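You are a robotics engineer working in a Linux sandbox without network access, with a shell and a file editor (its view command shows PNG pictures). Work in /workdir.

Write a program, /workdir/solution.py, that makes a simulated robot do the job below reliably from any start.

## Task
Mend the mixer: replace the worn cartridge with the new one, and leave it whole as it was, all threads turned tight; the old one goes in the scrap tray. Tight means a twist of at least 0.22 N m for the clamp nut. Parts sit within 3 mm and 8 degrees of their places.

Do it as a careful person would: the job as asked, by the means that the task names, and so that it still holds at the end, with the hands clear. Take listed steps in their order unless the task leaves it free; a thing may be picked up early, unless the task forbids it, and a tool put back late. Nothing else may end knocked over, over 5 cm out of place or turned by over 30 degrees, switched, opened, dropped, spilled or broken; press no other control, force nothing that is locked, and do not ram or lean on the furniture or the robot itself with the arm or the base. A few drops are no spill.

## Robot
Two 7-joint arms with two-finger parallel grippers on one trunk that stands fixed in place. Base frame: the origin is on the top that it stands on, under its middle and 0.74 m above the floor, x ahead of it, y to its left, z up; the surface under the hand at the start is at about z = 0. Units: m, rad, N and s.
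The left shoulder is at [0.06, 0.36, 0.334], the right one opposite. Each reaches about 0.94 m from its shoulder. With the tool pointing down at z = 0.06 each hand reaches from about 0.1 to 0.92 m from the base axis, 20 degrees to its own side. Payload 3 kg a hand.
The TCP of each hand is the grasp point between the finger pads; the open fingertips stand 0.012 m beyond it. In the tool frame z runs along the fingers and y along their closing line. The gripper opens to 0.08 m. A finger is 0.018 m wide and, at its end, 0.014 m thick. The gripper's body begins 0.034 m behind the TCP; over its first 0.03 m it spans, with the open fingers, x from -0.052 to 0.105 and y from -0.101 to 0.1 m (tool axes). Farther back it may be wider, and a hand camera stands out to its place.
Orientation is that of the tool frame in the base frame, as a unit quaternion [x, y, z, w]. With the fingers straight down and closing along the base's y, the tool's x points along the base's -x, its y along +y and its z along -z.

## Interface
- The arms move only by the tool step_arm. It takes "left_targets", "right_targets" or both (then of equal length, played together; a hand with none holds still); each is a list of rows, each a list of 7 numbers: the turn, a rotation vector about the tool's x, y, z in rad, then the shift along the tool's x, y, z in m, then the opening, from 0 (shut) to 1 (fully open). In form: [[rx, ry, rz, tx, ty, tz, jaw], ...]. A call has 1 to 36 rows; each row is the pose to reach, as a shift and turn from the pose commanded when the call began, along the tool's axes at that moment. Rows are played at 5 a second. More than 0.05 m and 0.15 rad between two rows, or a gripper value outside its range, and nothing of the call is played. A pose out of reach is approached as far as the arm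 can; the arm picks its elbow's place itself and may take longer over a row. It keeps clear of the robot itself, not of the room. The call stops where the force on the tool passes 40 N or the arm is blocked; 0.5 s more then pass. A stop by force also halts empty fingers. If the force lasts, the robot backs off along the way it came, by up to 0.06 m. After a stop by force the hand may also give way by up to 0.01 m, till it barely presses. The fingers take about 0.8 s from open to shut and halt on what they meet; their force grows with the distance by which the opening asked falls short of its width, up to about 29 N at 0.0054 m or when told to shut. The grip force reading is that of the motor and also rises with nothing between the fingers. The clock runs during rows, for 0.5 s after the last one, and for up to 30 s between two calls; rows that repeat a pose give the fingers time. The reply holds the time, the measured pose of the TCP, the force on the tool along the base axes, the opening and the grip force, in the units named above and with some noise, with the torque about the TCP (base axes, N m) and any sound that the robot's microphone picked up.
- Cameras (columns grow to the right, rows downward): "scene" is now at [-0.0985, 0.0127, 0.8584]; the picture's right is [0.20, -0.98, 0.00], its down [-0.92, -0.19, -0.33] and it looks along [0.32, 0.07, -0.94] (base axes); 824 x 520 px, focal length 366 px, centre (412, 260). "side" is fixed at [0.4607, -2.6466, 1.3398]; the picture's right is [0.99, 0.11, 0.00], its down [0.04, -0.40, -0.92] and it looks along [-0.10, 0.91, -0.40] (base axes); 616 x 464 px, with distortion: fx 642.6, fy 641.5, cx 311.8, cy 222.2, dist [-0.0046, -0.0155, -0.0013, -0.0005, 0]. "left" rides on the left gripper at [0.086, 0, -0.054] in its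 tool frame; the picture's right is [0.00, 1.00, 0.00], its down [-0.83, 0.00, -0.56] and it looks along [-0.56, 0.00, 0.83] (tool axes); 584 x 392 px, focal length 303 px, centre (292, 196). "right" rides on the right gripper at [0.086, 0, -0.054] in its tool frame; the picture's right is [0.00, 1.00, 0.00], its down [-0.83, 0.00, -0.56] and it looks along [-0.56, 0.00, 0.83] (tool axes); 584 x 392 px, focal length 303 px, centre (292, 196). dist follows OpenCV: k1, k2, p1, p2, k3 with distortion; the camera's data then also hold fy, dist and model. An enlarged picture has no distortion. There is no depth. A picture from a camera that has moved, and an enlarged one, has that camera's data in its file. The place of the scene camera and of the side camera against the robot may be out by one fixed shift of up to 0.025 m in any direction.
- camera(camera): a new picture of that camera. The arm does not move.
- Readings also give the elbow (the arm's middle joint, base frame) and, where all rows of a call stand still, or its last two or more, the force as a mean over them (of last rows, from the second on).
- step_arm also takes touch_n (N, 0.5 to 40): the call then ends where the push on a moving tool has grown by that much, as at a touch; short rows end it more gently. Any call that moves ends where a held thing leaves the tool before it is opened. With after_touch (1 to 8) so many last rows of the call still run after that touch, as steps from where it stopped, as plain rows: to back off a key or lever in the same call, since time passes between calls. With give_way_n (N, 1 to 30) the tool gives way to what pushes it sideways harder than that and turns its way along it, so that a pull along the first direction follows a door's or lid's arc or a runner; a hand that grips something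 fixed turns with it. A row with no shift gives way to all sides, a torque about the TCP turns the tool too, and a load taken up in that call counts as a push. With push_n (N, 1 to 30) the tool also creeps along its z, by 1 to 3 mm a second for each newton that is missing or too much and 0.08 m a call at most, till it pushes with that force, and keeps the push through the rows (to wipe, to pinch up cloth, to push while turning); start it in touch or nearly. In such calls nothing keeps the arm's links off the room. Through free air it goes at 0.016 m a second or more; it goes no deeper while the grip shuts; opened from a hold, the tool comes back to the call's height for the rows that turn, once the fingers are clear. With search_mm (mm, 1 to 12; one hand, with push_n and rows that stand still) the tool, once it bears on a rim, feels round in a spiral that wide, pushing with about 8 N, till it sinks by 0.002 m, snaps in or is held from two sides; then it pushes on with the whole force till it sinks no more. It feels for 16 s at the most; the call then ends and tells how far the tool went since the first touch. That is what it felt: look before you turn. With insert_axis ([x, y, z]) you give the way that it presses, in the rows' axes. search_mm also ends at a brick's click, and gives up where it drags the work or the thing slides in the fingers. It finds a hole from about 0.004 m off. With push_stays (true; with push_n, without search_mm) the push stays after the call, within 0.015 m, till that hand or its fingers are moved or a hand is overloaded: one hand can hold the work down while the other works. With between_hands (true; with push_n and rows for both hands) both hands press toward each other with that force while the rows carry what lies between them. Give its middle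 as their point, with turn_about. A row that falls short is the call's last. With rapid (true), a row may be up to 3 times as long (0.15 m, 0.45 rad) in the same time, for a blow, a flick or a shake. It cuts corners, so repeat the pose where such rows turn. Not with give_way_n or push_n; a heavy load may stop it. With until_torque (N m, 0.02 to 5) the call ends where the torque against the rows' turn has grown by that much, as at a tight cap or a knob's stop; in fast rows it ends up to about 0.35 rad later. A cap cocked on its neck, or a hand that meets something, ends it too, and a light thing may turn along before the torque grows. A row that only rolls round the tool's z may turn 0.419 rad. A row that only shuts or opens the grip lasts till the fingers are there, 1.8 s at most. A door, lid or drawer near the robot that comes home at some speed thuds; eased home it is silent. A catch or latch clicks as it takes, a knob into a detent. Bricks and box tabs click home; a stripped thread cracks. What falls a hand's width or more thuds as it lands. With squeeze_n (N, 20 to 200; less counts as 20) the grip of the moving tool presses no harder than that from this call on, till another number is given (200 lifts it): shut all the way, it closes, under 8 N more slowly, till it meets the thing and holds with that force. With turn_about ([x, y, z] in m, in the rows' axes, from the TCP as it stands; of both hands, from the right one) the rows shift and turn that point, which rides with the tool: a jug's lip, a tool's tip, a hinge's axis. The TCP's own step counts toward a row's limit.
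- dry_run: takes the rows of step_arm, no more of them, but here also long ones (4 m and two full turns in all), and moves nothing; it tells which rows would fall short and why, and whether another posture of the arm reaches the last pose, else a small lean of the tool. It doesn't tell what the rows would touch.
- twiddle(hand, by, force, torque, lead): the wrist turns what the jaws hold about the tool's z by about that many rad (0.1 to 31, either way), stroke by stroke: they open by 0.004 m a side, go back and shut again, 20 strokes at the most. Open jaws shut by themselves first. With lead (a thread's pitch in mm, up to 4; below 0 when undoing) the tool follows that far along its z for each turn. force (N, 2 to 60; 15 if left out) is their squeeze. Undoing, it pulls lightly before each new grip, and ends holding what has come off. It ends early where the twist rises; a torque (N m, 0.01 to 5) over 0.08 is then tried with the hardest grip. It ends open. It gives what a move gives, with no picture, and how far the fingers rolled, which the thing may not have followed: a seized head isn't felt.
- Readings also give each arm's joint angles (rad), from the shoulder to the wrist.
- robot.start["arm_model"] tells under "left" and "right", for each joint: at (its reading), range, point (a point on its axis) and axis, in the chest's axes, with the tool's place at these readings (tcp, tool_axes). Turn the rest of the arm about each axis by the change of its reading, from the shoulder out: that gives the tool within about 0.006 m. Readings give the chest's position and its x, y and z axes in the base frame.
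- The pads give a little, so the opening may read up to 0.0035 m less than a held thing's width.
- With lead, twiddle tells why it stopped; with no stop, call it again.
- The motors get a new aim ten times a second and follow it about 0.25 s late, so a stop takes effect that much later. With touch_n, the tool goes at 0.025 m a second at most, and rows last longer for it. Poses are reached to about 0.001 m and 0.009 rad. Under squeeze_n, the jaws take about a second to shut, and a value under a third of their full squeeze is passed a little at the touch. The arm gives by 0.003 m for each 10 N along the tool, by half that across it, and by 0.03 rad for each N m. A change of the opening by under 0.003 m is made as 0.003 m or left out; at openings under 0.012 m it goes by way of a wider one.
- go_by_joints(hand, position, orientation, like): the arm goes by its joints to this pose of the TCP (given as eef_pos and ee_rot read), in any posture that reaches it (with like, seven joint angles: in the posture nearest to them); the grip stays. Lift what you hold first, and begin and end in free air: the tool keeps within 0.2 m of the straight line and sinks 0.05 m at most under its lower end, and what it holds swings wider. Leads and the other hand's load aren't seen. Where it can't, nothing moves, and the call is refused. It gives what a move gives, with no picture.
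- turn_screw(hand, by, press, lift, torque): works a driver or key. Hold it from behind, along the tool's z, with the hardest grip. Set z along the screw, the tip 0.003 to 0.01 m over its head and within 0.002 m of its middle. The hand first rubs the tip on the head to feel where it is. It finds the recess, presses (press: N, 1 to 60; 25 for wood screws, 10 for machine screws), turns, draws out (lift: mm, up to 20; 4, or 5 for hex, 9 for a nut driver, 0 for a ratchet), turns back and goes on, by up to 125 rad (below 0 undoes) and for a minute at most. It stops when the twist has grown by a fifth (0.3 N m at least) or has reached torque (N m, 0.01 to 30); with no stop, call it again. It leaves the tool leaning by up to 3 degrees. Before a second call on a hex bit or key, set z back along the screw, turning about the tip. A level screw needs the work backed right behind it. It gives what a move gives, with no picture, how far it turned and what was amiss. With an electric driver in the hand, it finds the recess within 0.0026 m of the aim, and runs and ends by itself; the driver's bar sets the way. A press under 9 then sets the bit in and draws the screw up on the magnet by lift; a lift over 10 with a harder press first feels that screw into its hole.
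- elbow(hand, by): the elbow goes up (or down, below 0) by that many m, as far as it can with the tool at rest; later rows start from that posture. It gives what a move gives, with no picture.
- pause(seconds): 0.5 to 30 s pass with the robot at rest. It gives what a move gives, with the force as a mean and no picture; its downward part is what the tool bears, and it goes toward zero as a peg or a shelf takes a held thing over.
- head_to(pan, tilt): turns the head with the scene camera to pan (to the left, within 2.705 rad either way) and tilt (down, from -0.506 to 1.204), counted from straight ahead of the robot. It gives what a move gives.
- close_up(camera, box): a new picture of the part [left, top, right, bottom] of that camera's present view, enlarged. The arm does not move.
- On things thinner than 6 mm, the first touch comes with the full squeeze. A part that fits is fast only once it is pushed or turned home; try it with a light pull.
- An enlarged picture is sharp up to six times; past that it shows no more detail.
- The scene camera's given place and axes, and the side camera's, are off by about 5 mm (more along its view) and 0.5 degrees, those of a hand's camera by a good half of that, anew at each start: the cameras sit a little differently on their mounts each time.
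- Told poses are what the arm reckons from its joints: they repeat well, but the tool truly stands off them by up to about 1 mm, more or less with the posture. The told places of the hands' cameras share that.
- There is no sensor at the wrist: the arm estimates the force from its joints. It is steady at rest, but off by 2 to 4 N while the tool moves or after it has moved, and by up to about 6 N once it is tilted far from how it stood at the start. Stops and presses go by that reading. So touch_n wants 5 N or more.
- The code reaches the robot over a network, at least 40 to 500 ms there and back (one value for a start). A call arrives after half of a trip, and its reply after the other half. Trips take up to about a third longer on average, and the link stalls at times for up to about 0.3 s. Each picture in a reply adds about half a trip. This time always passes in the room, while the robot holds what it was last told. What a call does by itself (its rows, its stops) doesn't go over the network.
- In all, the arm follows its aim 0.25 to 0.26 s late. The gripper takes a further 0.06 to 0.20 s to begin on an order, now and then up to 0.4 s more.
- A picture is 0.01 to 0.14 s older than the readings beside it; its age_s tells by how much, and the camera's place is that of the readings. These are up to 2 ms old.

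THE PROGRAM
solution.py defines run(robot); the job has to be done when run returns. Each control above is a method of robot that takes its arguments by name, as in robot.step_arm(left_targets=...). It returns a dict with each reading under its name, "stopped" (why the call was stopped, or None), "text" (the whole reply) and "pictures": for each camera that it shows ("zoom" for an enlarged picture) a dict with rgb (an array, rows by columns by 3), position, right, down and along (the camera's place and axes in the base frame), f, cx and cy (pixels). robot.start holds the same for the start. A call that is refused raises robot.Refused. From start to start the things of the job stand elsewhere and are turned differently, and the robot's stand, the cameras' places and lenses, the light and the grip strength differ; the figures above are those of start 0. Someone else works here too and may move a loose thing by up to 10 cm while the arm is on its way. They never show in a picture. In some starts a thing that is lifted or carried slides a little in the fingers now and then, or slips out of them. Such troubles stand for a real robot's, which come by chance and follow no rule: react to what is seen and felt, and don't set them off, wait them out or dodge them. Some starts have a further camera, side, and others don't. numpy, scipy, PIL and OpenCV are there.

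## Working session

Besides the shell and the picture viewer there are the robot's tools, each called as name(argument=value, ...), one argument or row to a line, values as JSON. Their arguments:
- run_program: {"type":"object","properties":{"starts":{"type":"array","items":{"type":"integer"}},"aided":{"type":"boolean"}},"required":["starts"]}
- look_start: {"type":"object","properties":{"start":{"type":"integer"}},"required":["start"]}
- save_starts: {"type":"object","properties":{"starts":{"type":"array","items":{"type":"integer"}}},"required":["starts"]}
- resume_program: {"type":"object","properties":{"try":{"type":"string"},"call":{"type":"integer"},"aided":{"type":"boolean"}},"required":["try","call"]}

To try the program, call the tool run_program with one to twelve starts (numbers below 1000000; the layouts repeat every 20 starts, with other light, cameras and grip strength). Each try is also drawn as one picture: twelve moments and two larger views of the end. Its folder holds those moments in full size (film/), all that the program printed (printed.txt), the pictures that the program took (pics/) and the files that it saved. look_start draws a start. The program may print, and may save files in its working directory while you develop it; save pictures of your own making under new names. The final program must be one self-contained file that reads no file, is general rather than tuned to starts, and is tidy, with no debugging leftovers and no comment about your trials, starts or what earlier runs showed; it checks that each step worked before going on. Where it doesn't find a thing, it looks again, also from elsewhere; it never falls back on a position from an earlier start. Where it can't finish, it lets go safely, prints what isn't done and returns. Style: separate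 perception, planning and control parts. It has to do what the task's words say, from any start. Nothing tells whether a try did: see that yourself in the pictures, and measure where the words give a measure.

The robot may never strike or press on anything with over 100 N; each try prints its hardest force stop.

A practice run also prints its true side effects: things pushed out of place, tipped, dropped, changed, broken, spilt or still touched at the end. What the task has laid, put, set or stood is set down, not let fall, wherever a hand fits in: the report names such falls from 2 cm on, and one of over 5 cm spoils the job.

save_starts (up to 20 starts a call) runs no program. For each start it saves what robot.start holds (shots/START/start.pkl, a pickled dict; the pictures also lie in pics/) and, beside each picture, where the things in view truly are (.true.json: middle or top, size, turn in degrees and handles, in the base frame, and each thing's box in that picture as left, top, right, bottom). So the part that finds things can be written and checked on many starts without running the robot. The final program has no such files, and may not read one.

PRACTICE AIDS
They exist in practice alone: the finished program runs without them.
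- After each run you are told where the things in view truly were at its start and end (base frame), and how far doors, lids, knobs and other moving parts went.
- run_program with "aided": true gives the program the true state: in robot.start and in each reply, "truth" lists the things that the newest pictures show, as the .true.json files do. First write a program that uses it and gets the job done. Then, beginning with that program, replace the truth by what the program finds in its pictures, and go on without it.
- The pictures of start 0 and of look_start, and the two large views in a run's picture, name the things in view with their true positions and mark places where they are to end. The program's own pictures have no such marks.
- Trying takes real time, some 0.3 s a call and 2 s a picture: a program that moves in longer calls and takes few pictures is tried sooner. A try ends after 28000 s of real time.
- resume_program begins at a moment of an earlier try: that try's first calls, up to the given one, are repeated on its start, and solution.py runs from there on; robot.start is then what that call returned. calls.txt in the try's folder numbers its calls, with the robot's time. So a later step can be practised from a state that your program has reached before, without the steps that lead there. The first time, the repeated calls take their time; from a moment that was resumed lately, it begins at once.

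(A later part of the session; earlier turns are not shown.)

```bash
cd /workdir && cat src/30_view.py src/35_search.py
```

```text
# =============================================================================
# Perception: pictures, and fitting a shape's edges to them
# =============================================================================

def sample(image, pixels):
    """The image's values at these pixels; zero outside it."""
    flat = np.asarray(pixels, np.float32).reshape(-1, 2)
    padded = np.pad(flat, ((0, -len(flat) % 512 or 512), (0, 0))).reshape(-1, 512, 2)
    values = cv2.remap(image, padded, None, cv2.INTER_LINEAR, borderMode=cv2.BORDER_CONSTANT)
    return values.reshape(-1, *image.shape[2:])[:len(flat)].reshape(*pixels.shape[:-1],
                                                                    *image.shape[2:])


def ramp(values, none, full):
    return np.clip((values - none) / (full - none), 0, 1)


class View:
    """A picture and its pinhole camera. mount: how the camera truly sits against its told pose."""

    def __init__(self, picture, mount=None):
        self.rgb = np.ascontiguousarray(picture["rgb"], np.uint8)
        axes = Rotation.from_matrix(np.transpose([picture[k] for k in ("right", "down", "along")]))
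        self.told = Pose(np.array(picture["position"], float), axes.as_matrix())
        self.camera = self.told if mount is None else self.told @ mount
        self.focal = picture["f"]
        self.centre = np.array([picture["cx"], picture["cy"]]) - 0.5
        self.size = np.array(self.rgb.shape[1::-1])
        self.smeared = {}

    def project(self, points):
        local = self.camera.inner(points)
        return self.centre + self.focal * local[..., :2] / np.maximum(local[..., 2:], 1e-3)

    def on_level(self, pixels, height):
        """The points at this height that the pixels show."""
        slopes = (np.asarray(pixels, float) - self.centre) / self.focal
        rays = np.concatenate([slopes, np.ones_like(slopes[..., :1])], -1) @ self.camera.axes.T
        drop = np.minimum(rays[..., 2:], -1e-3)
        return self.camera.origin + rays * (height - self.camera.origin[2]) / drop

    def frames(self, pixels, margin=2):
        return ((pixels >= margin) & (pixels < self.size - 1 - margin)).all(-1)

    def scale(self, point):
        """Pixels to the metre at this point."""
        return self.focal / max(self.camera.inner(point)[2], 0.01)

    @cached_property
    def edges(self):
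        """For each pixel the strength of its edge, as a vector at twice the normal's angle."""
        lab = cv2.cvtColor(self.rgb.astype(np.float32) / 255, cv2.COLOR_RGB2Lab)
        lab = cv2.GaussianBlur(lab, (0, 0), 0.9)
        across, down = (cv2.Scharr(lab, cv2.CV_32F, *d) / 32 for d in ((1, 0), (0, 1)))
        tensor = np.dstack([(across ** 2 - down ** 2).sum(2), 2 * (across * down).sum(2)])
        return tensor / (np.linalg.norm(tensor, axis=2, keepdims=True) ** 0.5 + 1e-6)

    @cached_property
    def faint(self):
        """The edge strength that counts half, going by the picture's grain."""
        return 0.5 + 2.5 * float(np.percentile(np.linalg.norm(self.edges, axis=2), 30))

    def soft_edges(self, blur):
        """The edges' directions, smeared over so many pixels, with lengths up to one."""
        blur = round(max(blur, 0.5), 1)
        if blur not in self.smeared:
            strength = np.linalg.norm(self.edges, axis=2, keepdims=True)
            soft = cv2.GaussianBlur(self.edges * strength / (strength ** 2 + 4 * self.faint ** 2),
                                    (0, 0), blur) * max(1.0, 0.7 * blur)
            self.smeared[blur] = soft / np.maximum(np.linalg.norm(soft, axis=2, keepdims=True), 1)
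        return self.smeared[blur]

    @cached_property
    def colours(self):
        """For each colour, how much each pixel has it. The blue bench top is the standard."""
        logs = np.log(cv2.GaussianBlur(self.rgb.astype(np.float32), (0, 0), 0.8) + 12)
        tones = logs @ np.float32([[1, -0.5, 1 / 3], [0, 1, 1 / 3], [-1, -0.5, 1 / 3]])
        bluish = (tones[..., 0] < -0.06) & (tones[..., 0] > -0.55) & (tones[..., 2] > 3.7)
        bench = np.median(tones[bluish], 0) if bluish.mean() > 0.02 else np.float32([-0.3, 0, 4.6])
        warmth, green, light = np.moveaxis(tones - bench, 2, 0)
        grey = ramp(warmth, 0.1, 0.22) * ramp(warmth, 1.15, 0.85)
        return {"bench": ramp(warmth, -0.45, -0.3) * ramp(warmth, 0.22, 0.1) * ramp(light, -1.4, -1),
                "blue": ramp(warmth, -0.25, -0.45),
                "brass": ramp(warmth, 0.6, 0.95) * ramp(green, -0.2, -0.05),
                "red": ramp(warmth, 0.6, 0.95) * ramp(green, -0.1, -0.25),
                "black": ramp(light, -0.5, -0.9) * ramp(warmth, -0.15, 0.05) * ramp(warmth, 1, 0.75),
                "pale": grey * ramp(light, -0.3, 0.1), "grey": grey, "chrome": grey}

    def skin(self, shape, pose, others=()):
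        """The shape's surface points that show in the picture, by colour. Chrome counts only
        where it mirrors what is overhead."""
        points, normals, colours = shape.skin
        placed, normals = pose.outer(points), normals @ pose.axes.T
        rays = placed - self.camera.origin
        rays /= np.linalg.norm(rays, axis=1, keepdims=True)
        facing = -(rays * normals).sum(1)
        mirrored = rays[:, 2] + 2 * facing * normals[:, 2]
        shown = np.flatnonzero((facing > 0.25) & ((colours != "chrome") | (mirrored > 0.2))
                               & self.frames(self.project(placed)))
        shown = shown[~self.hidden(placed[shown], [(shape, pose), *others])]
        return {colour: placed[shown[colours[shown] == colour]] for colour in set(colours[shown])}

    def outline(self, shape, pose, others=()):
        """The shape's edge points that show in the picture, in its own frame, with their pixels
        and normals there. others: (shape, pose) pairs that may be in the way."""
        points, tangents = shape.outline(pose.inner(self.camera.origin))
        placed = pose.outer(points)
        pixels = self.project(placed)
        runs = self.project(pose.outer(points + 1e-4 * tangents)) - pixels
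        lengths = np.linalg.norm(runs, axis=1)
        shown = self.frames(pixels) & (lengths > 2e-5 * self.scale(pose.origin))
        shown &= ~self.hidden(placed, others)
        normals = runs[shown] @ [[0, 1], [-1, 0]] / lengths[shown, None]
        return points[shown], pixels[shown], normals

    def hidden(self, points, others):
        hidden = np.zeros(len(points), bool)
        for shape, pose in others:
            hidden |= shape.hides(pose.inner(points), pose.inner(self.camera.origin))
        return hidden

    def match(self, pixels, normals, span):
        """How far along each normal the likeliest edge lies, and how sure that is (0 to 1)."""
        offsets = np.arange(-np.ceil(span) - 1, np.ceil(span) + 1.1, 0.5)
        probes = pixels[:, None] + offsets[:, None] * normals[:, None]
        along = 0.7 * (normals @ [[0, -1], [1, 0]])[:, None]
        edges = sum(sample(self.edges, probes + k * along) for k in (-2, 0, 2)) / 3
        strength = np.einsum("nsk,nk->ns", edges, doubled(normals))
        square = np.maximum(strength, 0) / (np.linalg.norm(edges, axis=2) + 1e-6)
        before, peak, after = strength[:, :-2], strength[:, 1:-1], strength[:, 2:]
        sure = np.maximum(peak, 0) ** 2
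        sure = sure / (sure + self.faint ** 2) * square[:, 1:-1] ** 4
        sure *= (peak >= before) & (peak > after)
        best = (sure * np.exp(-(offsets[1:-1] / span) ** 2)).argmax(1)
        rows = np.arange(len(pixels))
        before, peak, after = before[rows, best], peak[rows, best], after[rows, best]
        between = 0.25 * (after - before) / np.maximum(2 * peak - before - after, 1e-6)
        return offsets[1:-1][best] + np.clip(between, -0.5, 0.5), sure[rows, best]


def doubled(normals):
    return np.stack([normals[:, 0] ** 2 - normals[:, 1] ** 2,
                     2 * normals[:, 0] * normals[:, 1]], 1)


def fit_edges(sightings, doubt, spans=(5, 3, 2, 1.5), others=(), start=None):
    """The numbers that lay shapes on their edges in the pictures.

    sightings: (view, shape, pose_of) triples, pose_of giving the shape's pose for the numbers.
    doubt: how far each number is expected to be from zero. spans: pixels searched in each round.
    """
    doubt = np.asarray(doubt, float)
    numbers = np.zeros(len(doubt)) if start is None else np.array(start, float)
    for span in spans:
        slopes, misses, weights = [], [], []
        for view, shape, pose_of in sightings:
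            points, pixels, normals = view.outline(shape, pose_of(numbers), others)
            if len(points):
                miss, sure = view.match(pixels, normals, span)
                moved = [view.project(pose_of(numbers + 1e-3 * step).outer(points)) - pixels
                         for step in np.diag(doubt)]
                slopes.append(1e3 * np.einsum("knd,nd->nk", moved, normals))
                misses.append(miss)
                weights.append(sure)
        if not slopes:
            break
        slopes, misses, weights = np.vstack(slopes), np.hstack(misses), np.hstack(weights)
        step = np.zeros(len(doubt))
        for _ in range(5):
            trust = 0.2 * weights / (1 + ((misses - slopes @ step) / (0.4 * span)) ** 2) ** 2
            step = np.linalg.solve((slopes.T * trust) @ slopes + np.eye(len(doubt)),
                                   slopes.T @ (trust * misses) - numbers / doubt)
        numbers = numbers + step * doubt
    return numbers


def edge_support(view, shape, pose, others=()):
    """The share of the shape's edges in view that the picture bears out, and their count."""
    _, pixels, normals = view.outline(shape, pose, others)
    if not len(pixels):
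        return 0.0, 0
    slack = max(1.0, 0.0003 * view.scale(pose.origin))
    miss, sure = view.match(pixels, normals, 1.5 * slack)
    return float(np.mean(sure * np.exp(-0.5 * (miss / slack) ** 2))), len(pixels)
def colour_support(view, shape, pose, others=(), offsets=np.zeros((1, 3))):
    """For each offset of the shape, how well the picture has its colours (0 to 1)."""
    patches = view.skin(shape, pose, others)
    shares = [sample(view.colours[colour], view.project(thinned(points, 40) + offsets[:, None]))
              .mean(1) for colour, points in patches.items()]
    weights = [np.sqrt(len(points)) for points in patches.values()]
    return np.average(shares, 0, weights) if shares else np.full(len(offsets), 0.5)


def thinned(rows, most):
    return rows[::max(1, len(rows) // most)]


@dataclass
class Sighting:
    pose: Pose
    edges: float    # how well the picture bears out its edges, 0 to 1
    colour: float   # and its colours
    shown: float    # the share of its outline that is in the picture and not hidden

    @property
    def merit(self):
        return self.edges * min(1.0, 0.15 + 1.1 * self.colour) * min(1.0, 0.2 + 1.3 * self.shown)


def rate(view, shape, pose, others=()):
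    edges, count = edge_support(view, shape, pose, others)
    whole = len(shape.outline(pose.inner(view.camera.origin))[0])
    return Sighting(pose, edges, float(colour_support(view, shape, pose, others)[0]),
                    count / max(whole, 1))


def sweep(view, shape, pose, plane, reach, step, others=()):
    """Slide the shape over a plane (two axes, as columns). Gives the best score and pose."""
    points, _, normals = view.outline(shape, pose, others)
    if len(points) < 12:
        return -1.0, pose
    steps = np.arange(-round(reach / step), round(reach / step) + 1) * step
    offsets = lattice(steps, steps) @ plane.T
    pixels = view.project(pose.outer(thinned(points, 130)) + offsets[:, None])
    edges = sample(view.soft_edges(0.6 * step * view.scale(pose.origin)), pixels)
    scores = (edges * doubled(thinned(normals, 130))).sum(2).mean(1)
    scores += 0.5 * colour_support(view, shape, pose, others, offsets)
    return scores.max(), pose.shifted(offsets[scores.argmax()])


def settle(view, shape, pose, doubt, frame=np.eye(3), others=(), slack=0.001):
    """Move the shape onto its edges. doubt: of its shift along the frame's axes and its turn
    about them."""
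    middle = pose.outer(shape.middle)

    def moved(numbers):
        return pose.turned(frame @ numbers[3:], middle).shifted(frame @ numbers[:3])

    spans = np.geomspace(max(2.5, slack * view.scale(middle)), 1.5, 4)
    return moved(fit_edges([(view, shape, moved)], doubt, spans, others))


def reconcile(views, shape, pose, doubt, others):
    """The shape's pose as each of several views has it. They agree on its turn, but on its place
    only as well as the arm knows where it held the camera."""
    middle = pose.outer(shape.middle)

    def moved(index, numbers):
        shift = numbers[:3] + numbers[6:].reshape(-1, 3)[index]
        return pose.turned(numbers[3:6], middle).shifted(shift)

    spans = np.geomspace(max(2.5, 0.003 * views[-1].scale(middle)), 1.5, 6)
    numbers = fit_edges([(view, shape, partial(moved, index)) for index, view in enumerate(views)],
                        [*doubt, *[0.0007, 0.0007, 0.0003] * len(views)], spans, others)
    return [moved(index, numbers) for index in range(len(views))]


def search(view, shape, guesses, reach, doubt, frame=np.eye(3), others=(), step=0.003, swing=0.0):
    """The best sightings of a shape near the guessed poses, best first. It is slid along the
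    frame's first two axes by up to reach, and swung a little about the third."""
    plane = frame[:, :2]
    rough = sorted((sweep(view, shape, guess, plane, reach, step, others) for guess in guesses),
                   key=lambda found: -found[0])
    sightings = []
    for _, pose in rough[:6]:
        swung = [pose.turned(angle * frame[:, 2], pose.outer(shape.middle))
                 for angle in np.unique(swing * np.linspace(-1, 1, 5))]
        _, pose = max((sweep(view, shape, start, plane, 1.4 * step, step / 3, others)
                       for start in swung), key=lambda found: found[0])
        pose = settle(view, shape, pose, doubt, frame, others, step / 3)
        sightings.append(rate(view, shape, pose, others))
    return sorted(sightings, key=lambda sighting: -sighting.merit)


MAP_CELL = 0.004
MAP_X, MAP_Y = np.arange(-0.2, 0.9, MAP_CELL), np.arange(-0.8, 0.8, MAP_CELL)


def top_map(view, image, height=0.0):
    """An image of the view as it lies on a level plane, by x and y."""
    pixels = view.project(lattice(MAP_X, MAP_Y, [height]))
    return sample(np.float32(image), pixels).reshape(len(MAP_X), len(MAP_Y))


def cover(view, things, margin=2):
    """The pixels that these (shape, pose) pairs take up."""
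    mask = np.zeros(view.rgb.shape[:2], np.uint8)
    for shape, pose in things:
        clouds = [np.vstack([points for points, _ in block.edges(0.02)]) for block in shape.blocks]
        clouds += [np.vstack([radius * unit(spread(0.0, 2 * np.pi, 0.4)) + height * UP
                              for radius, height in side]) for side in shape.sides]
        for cloud in clouds:
            placed = pose.outer(cloud)
            pixels = view.project(placed[view.camera.inner(placed)[:, 2] > 0.02])
            if len(pixels) > 2:
                cv2.fillConvexPoly(mask, cv2.convexHull(np.rint(pixels).astype(np.int32)), 1)
    return cv2.dilate(mask, np.ones((2 * margin + 1,) * 2, np.uint8)).astype(bool)


def blobs(view, image, height, radius, count, region=1.0):
    """Places at this height where the image has a patch of about this radius, best first."""
    patches = top_map(view, image, height) * np.float32(region)
    size = radius / MAP_CELL
    score = (cv2.GaussianBlur(patches, (0, 0), 0.6 * size)
             - 0.9 * cv2.GaussianBlur(patches, (0, 0), 1.8 * size))
    rows, columns = np.nonzero((score == ndimage.maximum_filter(score, int(2 * size)))
                               & (score > 0.04))
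    order = np.argsort(-score[rows, columns])[:count]
    return [np.array([MAP_X[rows[i]], MAP_Y[columns[i]], 0.0]) for i in order]
```

```bash
cd /workdir && cat src/38_find.py src/39_eyes.py
```

```text
# How far a thing's shift and turn may be from a guess: standing level, and lying anyhow
LEVEL = np.array([0.004, 0.004, 0.0004, 0.005, 0.005, 0.15])
ANYHOW = np.array([0.004, 0.004, 0.004, 0.2, 0.2, 0.2])
CLUES = {"lever": "grey", "sleeve": "grey", "nut": "brass", "ring": "black", "old": "brass",
         "new": "blue"}


def headings(count, span=2 * np.pi):
    return np.arange(count) * span / count


def best_of(sightings, least):
    """The pose of the first sighting, if it has this merit."""
    return sightings[0].pose if sightings and sightings[0].merit >= least else None


def find_mixer(view):
    """The whole mixer anywhere on the bench. Its height is left free, for a camera that is off."""
    guesses = [Pose.level([x, y, 0], heading) for x in (0.15, 0.3, 0.45)
               for y in (-0.3, -0.15, 0.0, 0.15, 0.3) for heading in headings(24)]
    return best_of(search(view, WHOLE_MIXER, guesses, 0.08, LEVEL * [2, 2, 25, 1, 1, 1],
                          step=0.008, swing=0.13), 0.38)


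def find_tray(view, others):
    guesses = [Pose.level(spot, heading) for heading in headings(12, np.pi)
               for spot in blobs(view, view.colours["red"], 0.015, 0.05, 2)]
    return best_of(search(view, TRAY, guesses, 0.04, LEVEL, others=others, step=0.005,
                          swing=0.13), 0.25)


def find_leaflet(view, others):
    """The leaflet that leans at the back of the bench and faces the robot."""
    guesses = [Pose.level([x, y, 0], heading) for x in (0.35, 0.55) for y in (-0.2, 0.0, 0.2)
               for heading in np.linspace(-0.6, 0.6, 11)]
    return best_of(search(view, LEAFLET, guesses, 0.11, LEVEL * [2, 2, 10, 4, 4, 1], others=others,
                          step=0.014, swing=0.06), 0.4)


def attitudes(name):
    """The ways in which a part can come to rest, as (axes, count of headings that differ)."""
    upright, lying, inverted = (turn([0, angle, 0]) for angle in (0, np.pi / 2, np.pi))
    if name == "lever":
        return [(upright, 24), (turn([np.pi, 0, 0]) @ turn([0, 0.06, 0]), 24),
                (turn([0, 0.17, 0]) @ turn([np.pi / 2, 0, 0]), 24),
                (turn([0, 0.17, 0]) @ turn([-np.pi / 2, 0, 0]), 24)]
    if name in ("old", "new"):
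        return [(upright, 3), (lying, 24)]
    if name == "ring":
        return [(upright, 1), (lying, 11)]
    return [(upright, 1), (inverted, 1), (lying, 24)]


def resting_poses(name, spot, floor):
    """The poses of a part that rests on this floor with its middle over the spot."""
    part = PARTS[name]
    for axes, count in attitudes(name):
        for heading in headings(count):
            pose = Pose(np.zeros(3), turn(heading * UP) @ axes)
            middle = pose.outer(part.shape.middle)
            yield pose.shifted([spot[0] - middle[0], spot[1] - middle[1], floor - part.lowest(pose)])


def find_at(view, world, name, spot, others, reach=0.02):
    """Sightings of a part that rests near a spot in whatever way."""
    floors = {world.floor(spot + 0.02 * unit(angle)) for angle in headings(6)}
    guesses = [pose for floor in floors for pose in resting_poses(name, spot, floor)]
    return search(view, PARTS[name].shape, guesses, reach, LEVEL * [1, 1, 2, 6, 6, 1],
                  others=others, swing=0.13)


def find_on_mixer(view, world, name, others):
    """Sightings of a part that is on its seat, or caught or perched above it."""
    part, guesses = PARTS[name], []
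    angles = headings({"lever": 24, "old": 3, "new": 3}.get(name, 1))
    for height in np.arange(part.seat, max(part.entry, world.summit) + 0.003, 0.004):
        guesses += [world.mixer.shifted(height * UP).turned(angle * UP) for angle in angles]
    if name != "lever":
        guesses += [guess.turned(tilt * unit(angle), guess.outer(part.shape.middle))
                    for guess in guesses[len(angles)::len(angles)] for tilt in (0.25, 0.55)
                    for angle in headings(8)]
    return search(view, part.shape, guesses, 0.004, ANYHOW * 0.5, others=others, step=0.002,
                  swing=0.13)


def find_leaning(view, world, name, spot, others):
    """Sightings of a part near a spot that is propped up on something."""
    part, guesses = PARTS[name], []
    for resting in list(resting_poses(name, spot, 0.0))[::2 if name == "lever" else 1]:
        for tilt in (0.3, 0.6) if name == "ring" else (0.35,):
            for angle in headings(8 if resting.tilt < 0.1 or resting.tilt > 3.1 else 4):
                pose = resting.turned(tilt * unit(resting.heading + angle),
                                      resting.outer(part.shape.middle))
                guesses.append(pose.shifted((world.floor(spot) / 2 - part.lowest(pose)) * UP))
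    return search(view, part.shape, guesses, 0.016, ANYHOW, others=others, step=0.004, swing=0.13)


def find_anywhere(view, world, name, others):
    """The best sighting of a part on the mixer, and at each place on the bench that has its colour
    and is not accounted for."""
    clue = view.colours[CLUES[name]] * ~cover(view, others + TRUNK)
    spots = blobs(view, clue, 0.015, PARTS[name].radius, 6, world.bench)
    found = [find_at(view, world, name, spot, others, 0.04 if name == "lever" else 0.025)
             for spot in spots] + [find_on_mixer(view, world, name, others)]
    return sorted((sightings[0] for sightings in found), key=lambda sighting: -sighting.merit)


def turn_to_tab(views, poses, others):
    """The turn of the new cartridge's poses in these views that brings x to its tab, and by how
    many edge points that quarter leads. The square stem tells the heading but for quarter turns."""
    def evidence(detail, angle):
        turned = [pose.turned(angle * pose.axes[:, 2]) for pose in poses]
        found = [edge_support(view, detail, pose, [*others, (PARTS["new"].shape, pose)])
                 for view, pose in zip(views, turned)]
        return sum((support - 0.25) * count for support, count in found)

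    angles = max(headings(30, np.pi / 2), key=partial(evidence, STEM_ALONE)) + headings(4)
    scores = np.array([max(evidence(TAB_ALONE, angle + slack) for slack in (-0.05, 0.0, 0.05))
                       for angle in angles])
    return angles[scores.argmax()], np.diff(np.sort(scores))[-1]
# =============================================================================
# Perception: the cameras, and what they tell about the bench
# =============================================================================

SURE, MAYBE = 0.4, 0.24   # merits of a sighting
NOWHERE = Pose.level([0, 0, 0])


class Camera:
    """One camera. carrier: gives the present pose of what it is mounted on."""

    def __init__(self, robot, name, carrier=lambda: NOWHERE):
        self.robot, self.name, self.carrier = robot, name, carrier
        self.lens = View(robot.start["pictures"][name])
        self.place = carrier().inverse() @ self.lens.told
        self.mount = None

    def view(self, point=None, size=0.0):
        """A new picture, enlarged to show about this much round a point."""
        whole = self.lens.size
        half, middle = whole / 2, whole / 2
        if point is not None:
            across, down, depth = (self.carrier() @ self.place).inner(point)
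            scale = self.lens.focal / max(depth, 0.02)
            half = half * np.clip(scale * size / whole[1], 1 / 6, 1)
            middle = np.clip(self.lens.centre + scale * np.array([across, down]), half, whole - half)
        box = [int(round(edge)) for edge in (*(middle - half), *(middle + half))]
        return View(self.robot.close_up(camera=self.name, box=box)["pictures"]["zoom"], self.mount)


def fit_mount(views, world, mixer_doubt):
    """How a hand camera sits on its mount, and where the mixer stands, from views of the mixer
    that go by the camera's told pose."""
    def mount_of(numbers):
        return Pose(numbers[:3], turn(numbers[3:6]))

    def mixer_of(numbers):
        return world.mixer.turned(numbers[8] * UP).shifted([*numbers[6:8], 0.0])

    def seeming(view, height, numbers):
        return (view.told @ mount_of(numbers).inverse() @ view.told.inverse()
                @ mixer_of(numbers).shifted(height * UP))

    doubt = [0.003] * 3 + [0.006] * 3 + list(mixer_doubt)
    screens = world.sights("plate", "leaflet")
    plate = [(view, PLATE, partial(seeming, view, 0.0)) for view in views]
    numbers = fit_edges(plate, doubt, (14, 10, 6, 4, 3), screens)
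    top = PARTS[world.fitted[-1]] if world.fitted else None
    shape, height = (top.shape, top.seat) if top else (BODY, 0.0)
    summit = [(view, shape, partial(seeming, view, height)) for view in views]
    numbers = fit_edges(plate + summit, doubt, (5, 3, 2, 1.5),
                        [thing for thing in screens if thing[0] is not shape], numbers)
    return mount_of(numbers), mixer_of(numbers)


def bench_maps(view, world):
    """Where the bench top is, and how far each place on it is from anything but bare bench."""
    blue = ndimage.binary_opening(top_map(view, view.colours["bench"]) > 0.5, iterations=2)
    patches, _ = ndimage.label(blue)
    sizes = np.bincount(patches.ravel())
    large = np.isin(patches, 1 + np.flatnonzero(sizes[1:] > 0.1 * sizes[1:].max()))
    hull = cv2.convexHull(cv2.findNonZero(large.astype(np.uint8)))
    bench = cv2.fillConvexPoly(np.zeros(blue.shape, np.uint8), hull, 1).astype(bool)
    behind_known = top_map(view, cover(view, world.sights("leaflet"), 4)) > 0.1
    return bench, MAP_CELL * ndimage.distance_transform_edt(bench & (blue | behind_known))


def is_bare(view, place, radius, screens):
    """Whether the bench is bare round a place, as far as it shows past these things."""
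    points = place + lattice(*[np.arange(-radius, radius, 0.003)] * 2, [0.0])
    pixels = view.project(points[np.linalg.norm(points - place, axis=1) < radius])
    pixels = pixels[view.frames(pixels) & (sample(np.float32(cover(view, screens, 8)), pixels) < 0.1)]
    return len(pixels) < 20 or np.mean(sample(view.colours["bench"], pixels) < 0.3) < 0.1


def examine(views, world, name, spot, screens):
    """The merit of the best sighting of a part near a spot, however it lies, and its pose in each
    view. The last view is searched, and all are used to measure it."""
    shape, view = PARTS[name].shape, views[-1]
    if np.linalg.norm((spot - world.mixer.origin)[:2]) < 0.03:
        searches = [partial(find_on_mixer, view, world, name, screens)]
    else:
        searches = [partial(find_at, view, world, name, spot, screens),
                    partial(find_leaning, view, world, name, spot, screens)]
    best = None
    for find in searches:
        for rough in find()[:3]:
            for doubt, bonus in ((LEVEL, 1.1), (ANYHOW, 1.0)) if len(views) > 1 else ((LEVEL, 1.1),):
                poses = reconcile(views, shape, rough.pose, doubt, screens)
                merit = bonus * np.mean([rate(each, shape, pose, screens).merit
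                                         for each, pose in zip(views, poses)])
                if best is None or merit > best[0]:
                    best = merit, poses
        if best[0] > 1.25 * SURE:
            break
    return best


def find_again(view, name, pose, screens, reach=0.012):
    """A part's pose if it still lies about as it did, else None."""
    return best_of(search(view, PARTS[name].shape, [pose], reach, LEVEL * [1, 1, 2, 2, 2, 1],
                          others=screens, swing=0.13), SURE)


def find_in_hand(view, name, tool, held, screens):
    """A held part's pose in the tool frame, or None. It may have slid or swung between the pads."""
    shape, frame = PARTS[name].shape, tool.axes[:, [2, 0, 1]]
    doubt = [0.004, 0.002, 0.0004, 0.08, 0.006, 0.04]
    for swings in ((0.0,), np.linspace(-0.6, 0.6, 13)):
        guesses = [(tool @ held).turned(swing * tool.axes[:, 1], tool.origin) for swing in swings]
        pose = best_of(search(view, shape, guesses, 0.014, doubt, frame, screens, 0.002), SURE)
        if pose is not None:
            return tool.inverse() @ pose
    return None


def measure_on_mixer(view, name, expected, screens):
    """A sighting of a part on the mixer's axis, at whatever height it has got to."""
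    guesses = [expected.shifted(rise * UP) for rise in np.arange(-0.004, 0.03, 0.002)]
    return search(view, PARTS[name].shape, guesses, 0.0, [0.0005, 0.0005, 0.003, 0.02, 0.02, 0.1],
                  others=screens, step=0.0008)[0]
```

```bash
cd /workdir && cat src/40_reach.py src/45_plan.py
```

```text
# =============================================================================
# Planning: reach, clearance and routes
# =============================================================================

REACH = (0.305, 0.76)          # of the wrist from its shoulder, seen from above
TWIST_RANGE = (-2.0, 1.85)     # of the last joint, as far as the elbow stays up
HANDEDNESS = {"left": 1, "right": -1}
FULL_OPENING = 0.08
HOVER = 0.08                   # how far back from its work a hand arrives and looks
TRAVEL_HEIGHT = 0.078          # whatever travels stays above all that stands loose on the bench
TOUCHING, ROOMY = 0.0015, 0.02


@dataclass(frozen=True)
class Move:
    """A pose for a hand to work in, and how wide its fingers are as it comes and goes."""
    side: str
    tool: Pose
    opening: float

    def is_like(self, other):
        return self.side == other.side and close_to(self.tool, other.tool, 0.03, 0.3)


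def close_to(pose, other, distance, angle):
    return (np.linalg.norm(pose.origin - other.origin) < distance
            and np.linalg.norm(turn_between(pose.axes, other.axes)) < angle)


def tool_axes(yaw, pitch=0.0, roll=0.0):
    """At zero the tool points down and its camera looks along x. Pitch raises the camera."""
    return Rotation.from_euler("ZXY", [yaw, roll, np.pi + pitch]).as_matrix()


def yaw_of(tool):
    return bearing(tool.axes[:, 1]) - np.pi / 2


def backed(tool, distance):
    return tool.shifted(-distance * tool.axes[:, 2])


def stance_of(side, tool):
    """A tool pose as seen from the shoulder: distance, bearing, height, twist, pitch and roll."""
    way, (x_up, y_up, z_up) = tool.origin - SHOULDERS[side], tool.axes[2]
    twist = HANDEDNESS[side] * wrap(yaw_of(tool) - bearing(way))
    return np.array([np.hypot(*way[:2]), bearing(way), way[2], twist, np.arctan2(x_up, -z_up),
                     np.arcsin(np.clip(y_up, -1, 1))])


def tool_at(side, stance):
    distance, azimuth, height, twist, pitch, roll = stance
    return Pose(SHOULDERS[side] + distance * unit(azimuth) + height * UP,
                tool_axes(azimuth + HANDEDNESS[side] * twist, pitch, roll))


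def rest_move(side):
    return Move(side, tool_at(side, [0.38, 0.32 * HANDEDNESS[side], 0.38, 0, 0, 0]), FULL_OPENING)


def strain(side, tool):
    """How awkward a pose is for this arm; infinite where it is out of reach."""
    distance, _, _, twist, _, _ = stance_of(side, backed(tool, HINGE_BACK))
    if not (REACH[0] <= distance <= REACH[1] and TWIST_RANGE[0] <= twist <= TWIST_RANGE[1]):
        return np.inf
    return (0.02 * twist ** 2 + 0.1 * ramp(abs(twist), 1.55, 2.0)
            + 0.2 * ramp(distance, REACH[0] + 0.04, REACH[0]) + 0.2 * ramp(distance, 0.66, REACH[1]))


@lru_cache(maxsize=64)
def cloud(shape):
    return np.vstack([shape.points, shape.skin[0]])


@lru_cache(maxsize=64)
def hand_cloud(opening):
    """Points all over the hand, in the tool frame."""
    return np.vstack([cloud(fingers(opening)), cloud(HAND), cloud(WRIST)])


@lru_cache(maxsize=1)
def hand_corners():
    """The points of the hand that can be its lowest."""
    points = hand_cloud(FULL_OPENING)
    return points[ConvexHull(points).vertices]


@lru_cache(maxsize=64)
def corridor(opening):
    """Points that the hand passes on its way in from its hover pose."""
    return np.vstack([hand_cloud(opening), hand_cloud(opening)[::3] - HOVER * UP]
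                     + [fingers(opening).points - back * UP for back in (0.012, 0.025, 0.04)])


def forearm_cloud(side, tool):
    """Points all over the forearm, as it stands with the elbow up."""
    pivot, along = backed(tool, HINGE_BACK).origin, tool.axes[:, 2]
    home = SHOULDERS[side] - pivot
    slope = np.interp(np.hypot(*home[:2]), REACH, (1.1, 0.45))
    to_elbow = np.cos(slope) * unit(bearing(home)) + np.sin(slope) * UP
    level = np.cross(to_elbow, UP)
    hinge = np.cross(along, to_elbow) + 1e-6 * level
    hinge *= np.sign(hinge @ level) / np.linalg.norm(hinge)
    forearm = Pose(pivot + HINGE_OFFSET * np.cross(hinge, along),
                   np.column_stack([to_elbow, hinge, np.cross(to_elbow, hinge)]))
    return forearm.outer(cloud(FOREARM))


def gaps(obstacles, points, enough=ROOMY):
    """The least distance of the points from each obstacle, counted up to enough."""
    least = np.full(len(obstacles), enough)
    for index, (shape, pose) in enumerate(obstacles):
        local = pose.inner(points)
        near = ((local > shape.low - enough) & (local < shape.high + enough)).all(1)
        if near.any():
            least[index] = min(enough, shape.distance(local[near]).min())
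    return least


def crowding(obstacles, points):
    """A cost for coming near things; infinite where the points touch one, or the bench."""
    if points[:, 2].min() < TOUCHING:
        return np.inf
    room = gaps(obstacles, points)
    return np.inf if (room < TOUCHING).any() else 0.4 * np.sum((1 - room / ROOMY) ** 3)


def but_trunk(obstacles):
    return [thing for thing in obstacles if thing[0] not in (MAST, ARM_COLUMN)]


def crowding_of(obstacles, move, hand=corridor):
    """The cost of a move for what the hand and the forearm come near."""
    return (crowding(obstacles, move.tool.outer(hand(move.opening)))
            + crowding(but_trunk(obstacles), forearm_cloud(move.side, move.tool)))


def cheapest_first(offers, surcharge):
    """The options of (cost, option) pairs, in the order of cost plus surcharge. The surcharge is
    only worked out as far as needed; an infinite one rules an option out."""
    waiting = []
    for index, (cost, option) in enumerate(sorted(offers, key=lambda offer: offer[0])):
        while waiting and waiting[0][0] <= cost + 0.03:
            yield heapq.heappop(waiting)[2]
        total = cost + surcharge(option) if cost < np.inf else cost
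        if total < np.inf:
            heapq.heappush(waiting, (total, index, option))
    yield from (option for _, _, option in sorted(waiting))


def stances_along(corners, stride=0.03, swing=0.12):
    """Stances in short steps through these corners, without the first."""
    steps = []
    for start, end in zip(corners, corners[1:]):
        out, round_, up, twist, pitch, roll = np.abs(end - start)
        count = max(np.linalg.norm([out, round_ * max(start[0], end[0]), up]) / stride,
                    np.linalg.norm([round_ + twist, pitch, roll]) / swing)
        steps += list(np.linspace(start, end, int(np.ceil(count)) + 1)[1:])
    return steps


def plan_routes(obstacles, side, start, goal, points):
    """Ways from a stance to a tool pose: up, across as low as the things on the way allow, and
    down. points: the hand and its load, in the tool frame. The robot minds its own trunk."""
    obstacles, end = but_trunk(obstacles), stance_of(side, goal)
    lower, higher = sorted([start[2], end[2]])

    def clouds(stances):
        tools = [tool_at(side, stance) for stance in stances]
        return np.vstack([tool.outer(points) for tool in tools]
                         + [forearm_cloud(side, tool) for tool in tools])

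    def raise_clear(track):
        """Lift a level track until the way is free. Gives how far that is over both its ends."""
        swept = clouds([track[0], *stances_along(track, 0.02, 0.15)])
        for rise in np.arange(max(0.0, TRAVEL_HEIGHT - swept[:, 2].min()), 0.3, 0.012):
            if (gaps(obstacles, swept + rise * UP) >= wanted).all():
                track[:, 2] += rise
                upright = stances_along([start, track[0]]) + stances_along([track[-1], end])
                free = (gaps(obstacles, clouds([end, *upright])) >= np.minimum(wanted, 0.004)).all()
                return max(0.0, track[0, 2] - higher) if free and track[0, 2] < 0.45 else np.inf
        return np.inf

    wanted = np.minimum(*(gaps(obstacles, clouds([stance])) for stance in (start, end))) - 0.002
    turn_first, turn_last = np.r_[start[:3], end[3:]], np.r_[end[:3], start[3:]]
    farther, nearer = ((start + end) / 2 + [out, 0, 0, 0, 0, 0] for out in (0.07, -0.08))
    nearer[0] = max(nearer[0], REACH[0] + 0.01)
    offers = []
    for cost, height in [(0.0, higher)] + [(0.2, lower)] * int(higher > lower + 0.05):
        for rank, between in enumerate(([], [turn_first], [turn_last], [nearer], [farther])):
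            track = np.array([start, *between, end])
            track[:, 2] = height
            offers.append((cost + 0.03 * rank, track))
    for track in cheapest_first(offers, raise_clear):
        yield [tool_at(side, stance) for stance in stances_along([start, *track, end])]
# =============================================================================
# Planning: where to look from, how to take a part, and where to set it down
# =============================================================================

PITCHES = np.radians(np.arange(-36, 73, 4))
LOOK_OFFSETS = np.array([(0, 0, 0), (-0.02, 0, 0.04), (-0.04, 0, 0.09), (-0.1, 0, 0.06), (-0.2, 0, 0.12),
                         (0, 0.05, 0.03), (0, -0.05, 0.03), (0, 0.11, 0.08), (0, -0.11, 0.08)])
SPOT_GRID = lattice(np.arange(0.08, 0.6, 0.02), np.arange(-0.5, 0.5, 0.02), [0.0])


def ranked_sides(world):
    """The hands, first the one that has the mixer best within its reach."""
    return sorted(SHOULDERS, key=lambda side: (
        not 0.36 < np.linalg.norm(world.mixer.origin - SHOULDERS[side]) < 0.66, side == "left"))


def working_side(world):
    return ranked_sides(world)[0]


def finger_room(name):
    """The openings with which to come to a part, the wider one first."""
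    return [min(FULL_OPENING, PARTS[name].width + spare) for spare in (0.028, 0.012)]


def plan_looks(world, sides, target, now, unlike=(), rise=HOVER + 0.01):
    """Poses from which a hand's camera has a clear view of a point. now: the hands' poses.
    unlike: poses whose direction of view is not to be repeated."""
    obstacles, offers = world.obstacles(), []
    for side in sides:
        for yaw in headings(16):
            alike = sum(ramp(abs(wrap(yaw - yaw_of(tool))), 1.4, 0.0) for tool in unlike)
            turning = 0.02 * abs(wrap(yaw - yaw_of(now[side])))
            for offset in LOOK_OFFSETS:
                tool = Pose(target + turn(yaw * UP) @ offset + rise * UP, tool_axes(yaw))
                cost = 0.3 * sides.index(side) + 2 * alike + turning + 3 * np.linalg.norm(offset)
                offers.append((cost + strain(side, tool), Move(side, tool, FULL_OPENING)))
    patch = target + 0.02 * unit(headings(8))
    screens = [thing for thing in obstacles if thing[0] is not STRANGER
               and gaps([thing], target[None])[0] > 0.004]

    def surcharge(move):
        eye = move.tool.outer(HAND_CAMERA)
        hidden = np.any([shape.hides(pose.inner(patch), pose.inner(eye))
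                         for shape, pose in screens], 0)
        return 3 * crowding_of(obstacles, move, hand_cloud) + hidden.mean()

    return cheapest_first(offers, surcharge)


def lean_of(held):
    """How far a held part's axis is turned about the closing line from a straight hold."""
    return float(np.arctan2(-held.axes[0, 2], -held.axes[2, 2]))


def layings(name, held):
    """The pitches at which a held part can be set on a floor so that it comes to rest, as
    (cost, pitch, quarter turns from upright). Gravity does what the hand cannot."""
    part, lean = PARTS[name], lean_of(held)
    pitches = np.append(PITCHES, np.clip(-lean, PITCHES[0], PITCHES[-1]))
    ups = np.stack([np.sin(pitches), 0 * pitches, -np.cos(pitches)])
    room = (hand_corners() @ ups).min(0) - (held.outer(part.shape.points) @ ups).min(0)
    tilts = np.abs(wrap(pitches + lean))
    quarters = np.rint(tilts / (np.pi / 2))
    askew = np.abs(tilts - quarters * np.pi / 2)
    steady = (room > TOUCHING) & (askew < np.where(quarters == 0, part.topple, 0.24))
    costs = quarters * (1 + askew) + askew + 0.15 * np.abs(pitches)
    return sorted(zip(costs[steady], pitches[steady], quarters[steady]))


def straight_holds(name, pose):
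    """Tool poses that hold a part along its axis."""
    return [pose @ Pose(PARTS[name].grip * UP, tool_axes(angle)) for angle in headings(36)]


def slanted_holds(name, pose):
    """Tool poses with the closing line square to a part's axis and about level, as (cost, pose)."""
    level = np.cross(UP, pose.axes[:, 2]) + 1e-3 * pose.axes[:, 1]
    for angle in bearing(level @ pose.axes) + headings(24):
        closing = pose.axes @ unit(angle)
        roll = np.arcsin(np.clip(closing[2], -1, 1))
        for pitch in PITCHES if abs(roll) < 0.3 else ():
            axes = tool_axes(bearing(closing) - np.pi / 2, pitch, roll)
            for rank, height in enumerate(PARTS[name].waists):
                for back in (0.0, 0.004, 0.008):
                    cost = 0.1 + 0.05 * rank + 10 * back + 0.1 * abs(pitch) + 0.5 * abs(roll)
                    yield cost, backed(Pose(pose.outer(height * UP), axes), back)


def plan_fittings(world, side, name, held):
    """Poses of the hand in which the part that it holds is on its seat."""
    if held.axes[2, 2] > -0.97:
        return []
    angles = [0.0] if PARTS[name].keyed else headings(36)
    tools = [world.seat(name).turned(angle * UP) @ held.inverse() for angle in angles]
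    return [Move(side, tool, finger_room(name)[0]) for tool in tools if strain(side, tool) < np.inf]


def rank_at_mixer(world, name, moves, now):
    """These moves of a hand at the mixer, the roomiest first."""
    obstacles = world.obstacles(name, "body", *world.fitted)
    offers = [(strain(move.side, move.tool) + 0.02 * abs(wrap(yaw_of(move.tool) - yaw_of(now))), move)
              for move in moves]
    return cheapest_first(offers, partial(crowding_of, obstacles))


def can_close(name, pose, tool, opening):
    """Whether the fingers get to the part's round side without meeting the rest of it."""
    part = [(PARTS[name].shape, pose)]
    return (gaps(part, tool.outer(corridor(opening)))[0] >= TOUCHING
            and gaps(part, tool.outer(cloud(fingers(PARTS[name].width + 0.005))))[0] >= TOUCHING)


def plan_removals(world, side, name, now):
    """Holds on a part that sits on its seat."""
    seat, opening = world.seat(name), finger_room(name)[0]
    tools = [tool for tool in straight_holds(name, seat)
             if name != "lever" or abs(tool.axes[:, 0] @ seat.axes[:, 0]) > 0.98]
    return rank_at_mixer(world, name, [Move(side, tool, opening) for tool in tools], now)


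def plan_grasps(world, name, takers, to_fit=False):
    """Holds on a loose part. Best are those with which one of the takers can fit it or stand it
    upright at once, then those that bring it nearer to that."""
    pose, offers = world.loose[name], []
    holds = [(0.0, tool) for tool in straight_holds(name, pose)] if pose.tilt < 0.6 else []
    for cost, tool in holds + list(slanted_holds(name, pose)):
        if tool.outer(hand_corners())[:, 2].min() < TOUCHING:
            continue
        held, straight = tool.inverse() @ pose, cost == 0.0
        strains = {side: strain(side, tool) for side in SHOULDERS}
        ways = layings(name, held) if min(strains.values()) < np.inf else []
        for side in SHOULDERS if ways else ():
            total = cost + strains[side] + ways[0][0] + (0.6 * (side != takers[0]) if side in takers
                                                         else 1.0)
            if to_fit and straight and side in takers:
                fittings = plan_fittings(world, side, name, held) if PARTS[name].keyed else None
                total += -2.0 if fittings is None else min(
                    [0.0] + [strain(side, fitting.tool) - 2.0 for fitting in fittings])
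            if straight and PARTS[name].keyed:
                total += 0.1 * abs(held.heading)
            offers += [(total + 0.15 * rank, Move(side, tool, opening))
                       for rank, opening in enumerate(finger_room(name))]
    obstacles = world.obstacles(name)

    def surcharge(move):
        closes = can_close(name, pose, move.tool, move.opening)
        return crowding_of(obstacles, move) if closes else np.inf

    return cheapest_first(offers, surcharge)


def bench_spots(world, name, sides):
    """Roomy places on the bare bench, near the mixer and well within these hands' reach, as
    (cost, place)."""
    things = world.obstacles(name) + [(WHOLE_MIXER, world.mixer)]
    room = np.min([shape.distance(pose.inner(SPOT_GRID + height * UP)) for shape, pose in things
                   for height in (0.005, 0.04)], 0) - PARTS[name].radius
    cells = np.rint((SPOT_GRID[:, :2] - [MAP_X[0], MAP_Y[0]]) / MAP_CELL).astype(int)
    bare = world.bare[cells[:, 0], cells[:, 1]] - PARTS[name].radius
    from_mixer = np.linalg.norm(SPOT_GRID - world.mixer.origin, axis=1)
    from_trunk = np.min([shape.distance(pose.inner(SPOT_GRID)) for shape, pose in TRUNK], 0)
    costs = (2 * from_mixer + 0.8 * ramp(room, 0.06, 0.01) ** 2 + 0.3 * ramp(bare, 0.03, 0.0)
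             + 0.2 * ramp(from_trunk, 0.15, 0.05))
    if world.leaflet is not None:
        costs += 0.6 * ramp(world.leaflet.inner(SPOT_GRID)[:, 0], -0.02, 0.08)
    costs[(room < 0.012) | (bare < 0.0) | (from_mixer < 0.11)] = np.inf
    for side in sides:
        distance = np.linalg.norm(SPOT_GRID - SHOULDERS[side], axis=1)
        costs += 0.4 * ramp(distance, 0.37, REACH[0]) + 0.4 * ramp(distance, 0.62, REACH[1])
        costs[(distance < REACH[0] + 0.015) | (distance > REACH[1] - 0.04)] = np.inf
    return [(costs[i], SPOT_GRID[i]) for i in np.argsort(costs)[:60] if costs[i] < np.inf]


def tray_spots(world):
    """Places on the tray's floor, the middle first, as (cost, place)."""
    shifts = lattice([-0.022, 0.0, 0.022], [-0.018, 0.0, 0.018], [TRAY_FLOOR])
    return [(8 * np.hypot(*shift[:2]), world.tray.outer(shift)) for shift in shifts]


def plan_puts(world, side, name, held, spots, now):
    """Poses of the hand in which the part that it holds touches down on one of these spots."""
    part, offers = PARTS[name], []
    ways = layings(name, held)
    for way_cost, pitch, quarters in ways[:2] + ways[3:8:2]:
        for yaw in headings(24):
            tool = Pose(np.zeros(3), tool_axes(yaw, pitch))
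            pose = tool @ held
            foot = np.r_[pose.outer(part.shape.middle[2] * UP)[:2], part.lowest(pose)]
            cost = way_cost + 0.02 * abs(wrap(yaw - yaw_of(now)))
            if part.keyed and quarters == 0:
                cost += 0.05 * abs(wrap(pose.heading - world.mixer.heading))
            for spot_cost, spot in spots:
                move = Move(side, tool.shifted(spot - foot), finger_room(name)[1])
                # A part left lying is best taken again from either side, with the wrist half turned
                crosswise = 0.3 * abs(np.cos(stance_of(side, move.tool)[3])) * (quarters > 0)
                offers.append((cost + spot_cost + crosswise + strain(side, move.tool), move))
    obstacles = world.obstacles(name)
    load = held.outer(part.shape.points)

    def surcharge(move):
        placed = move.tool.outer(load)
        placed[:, 2] = np.maximum(placed[:, 2], placed[:, 2].min() + 0.008)
        return (crowding_of(obstacles, replace(move, opening=finger_room(name)[0]))
                + crowding(obstacles, placed))

    return cheapest_first(offers, surcharge)


def tray_takers(world):
    """The hands that can stand a cartridge in the tray, the working hand first."""
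    held = Pose(PARTS["old"].grip * UP, tool_axes(0.0))
    return [side for side in ranked_sides(world) if next(plan_puts(
        world, side, "old", held, tray_spots(world), rest_move(side).tool), None) is not None]
```

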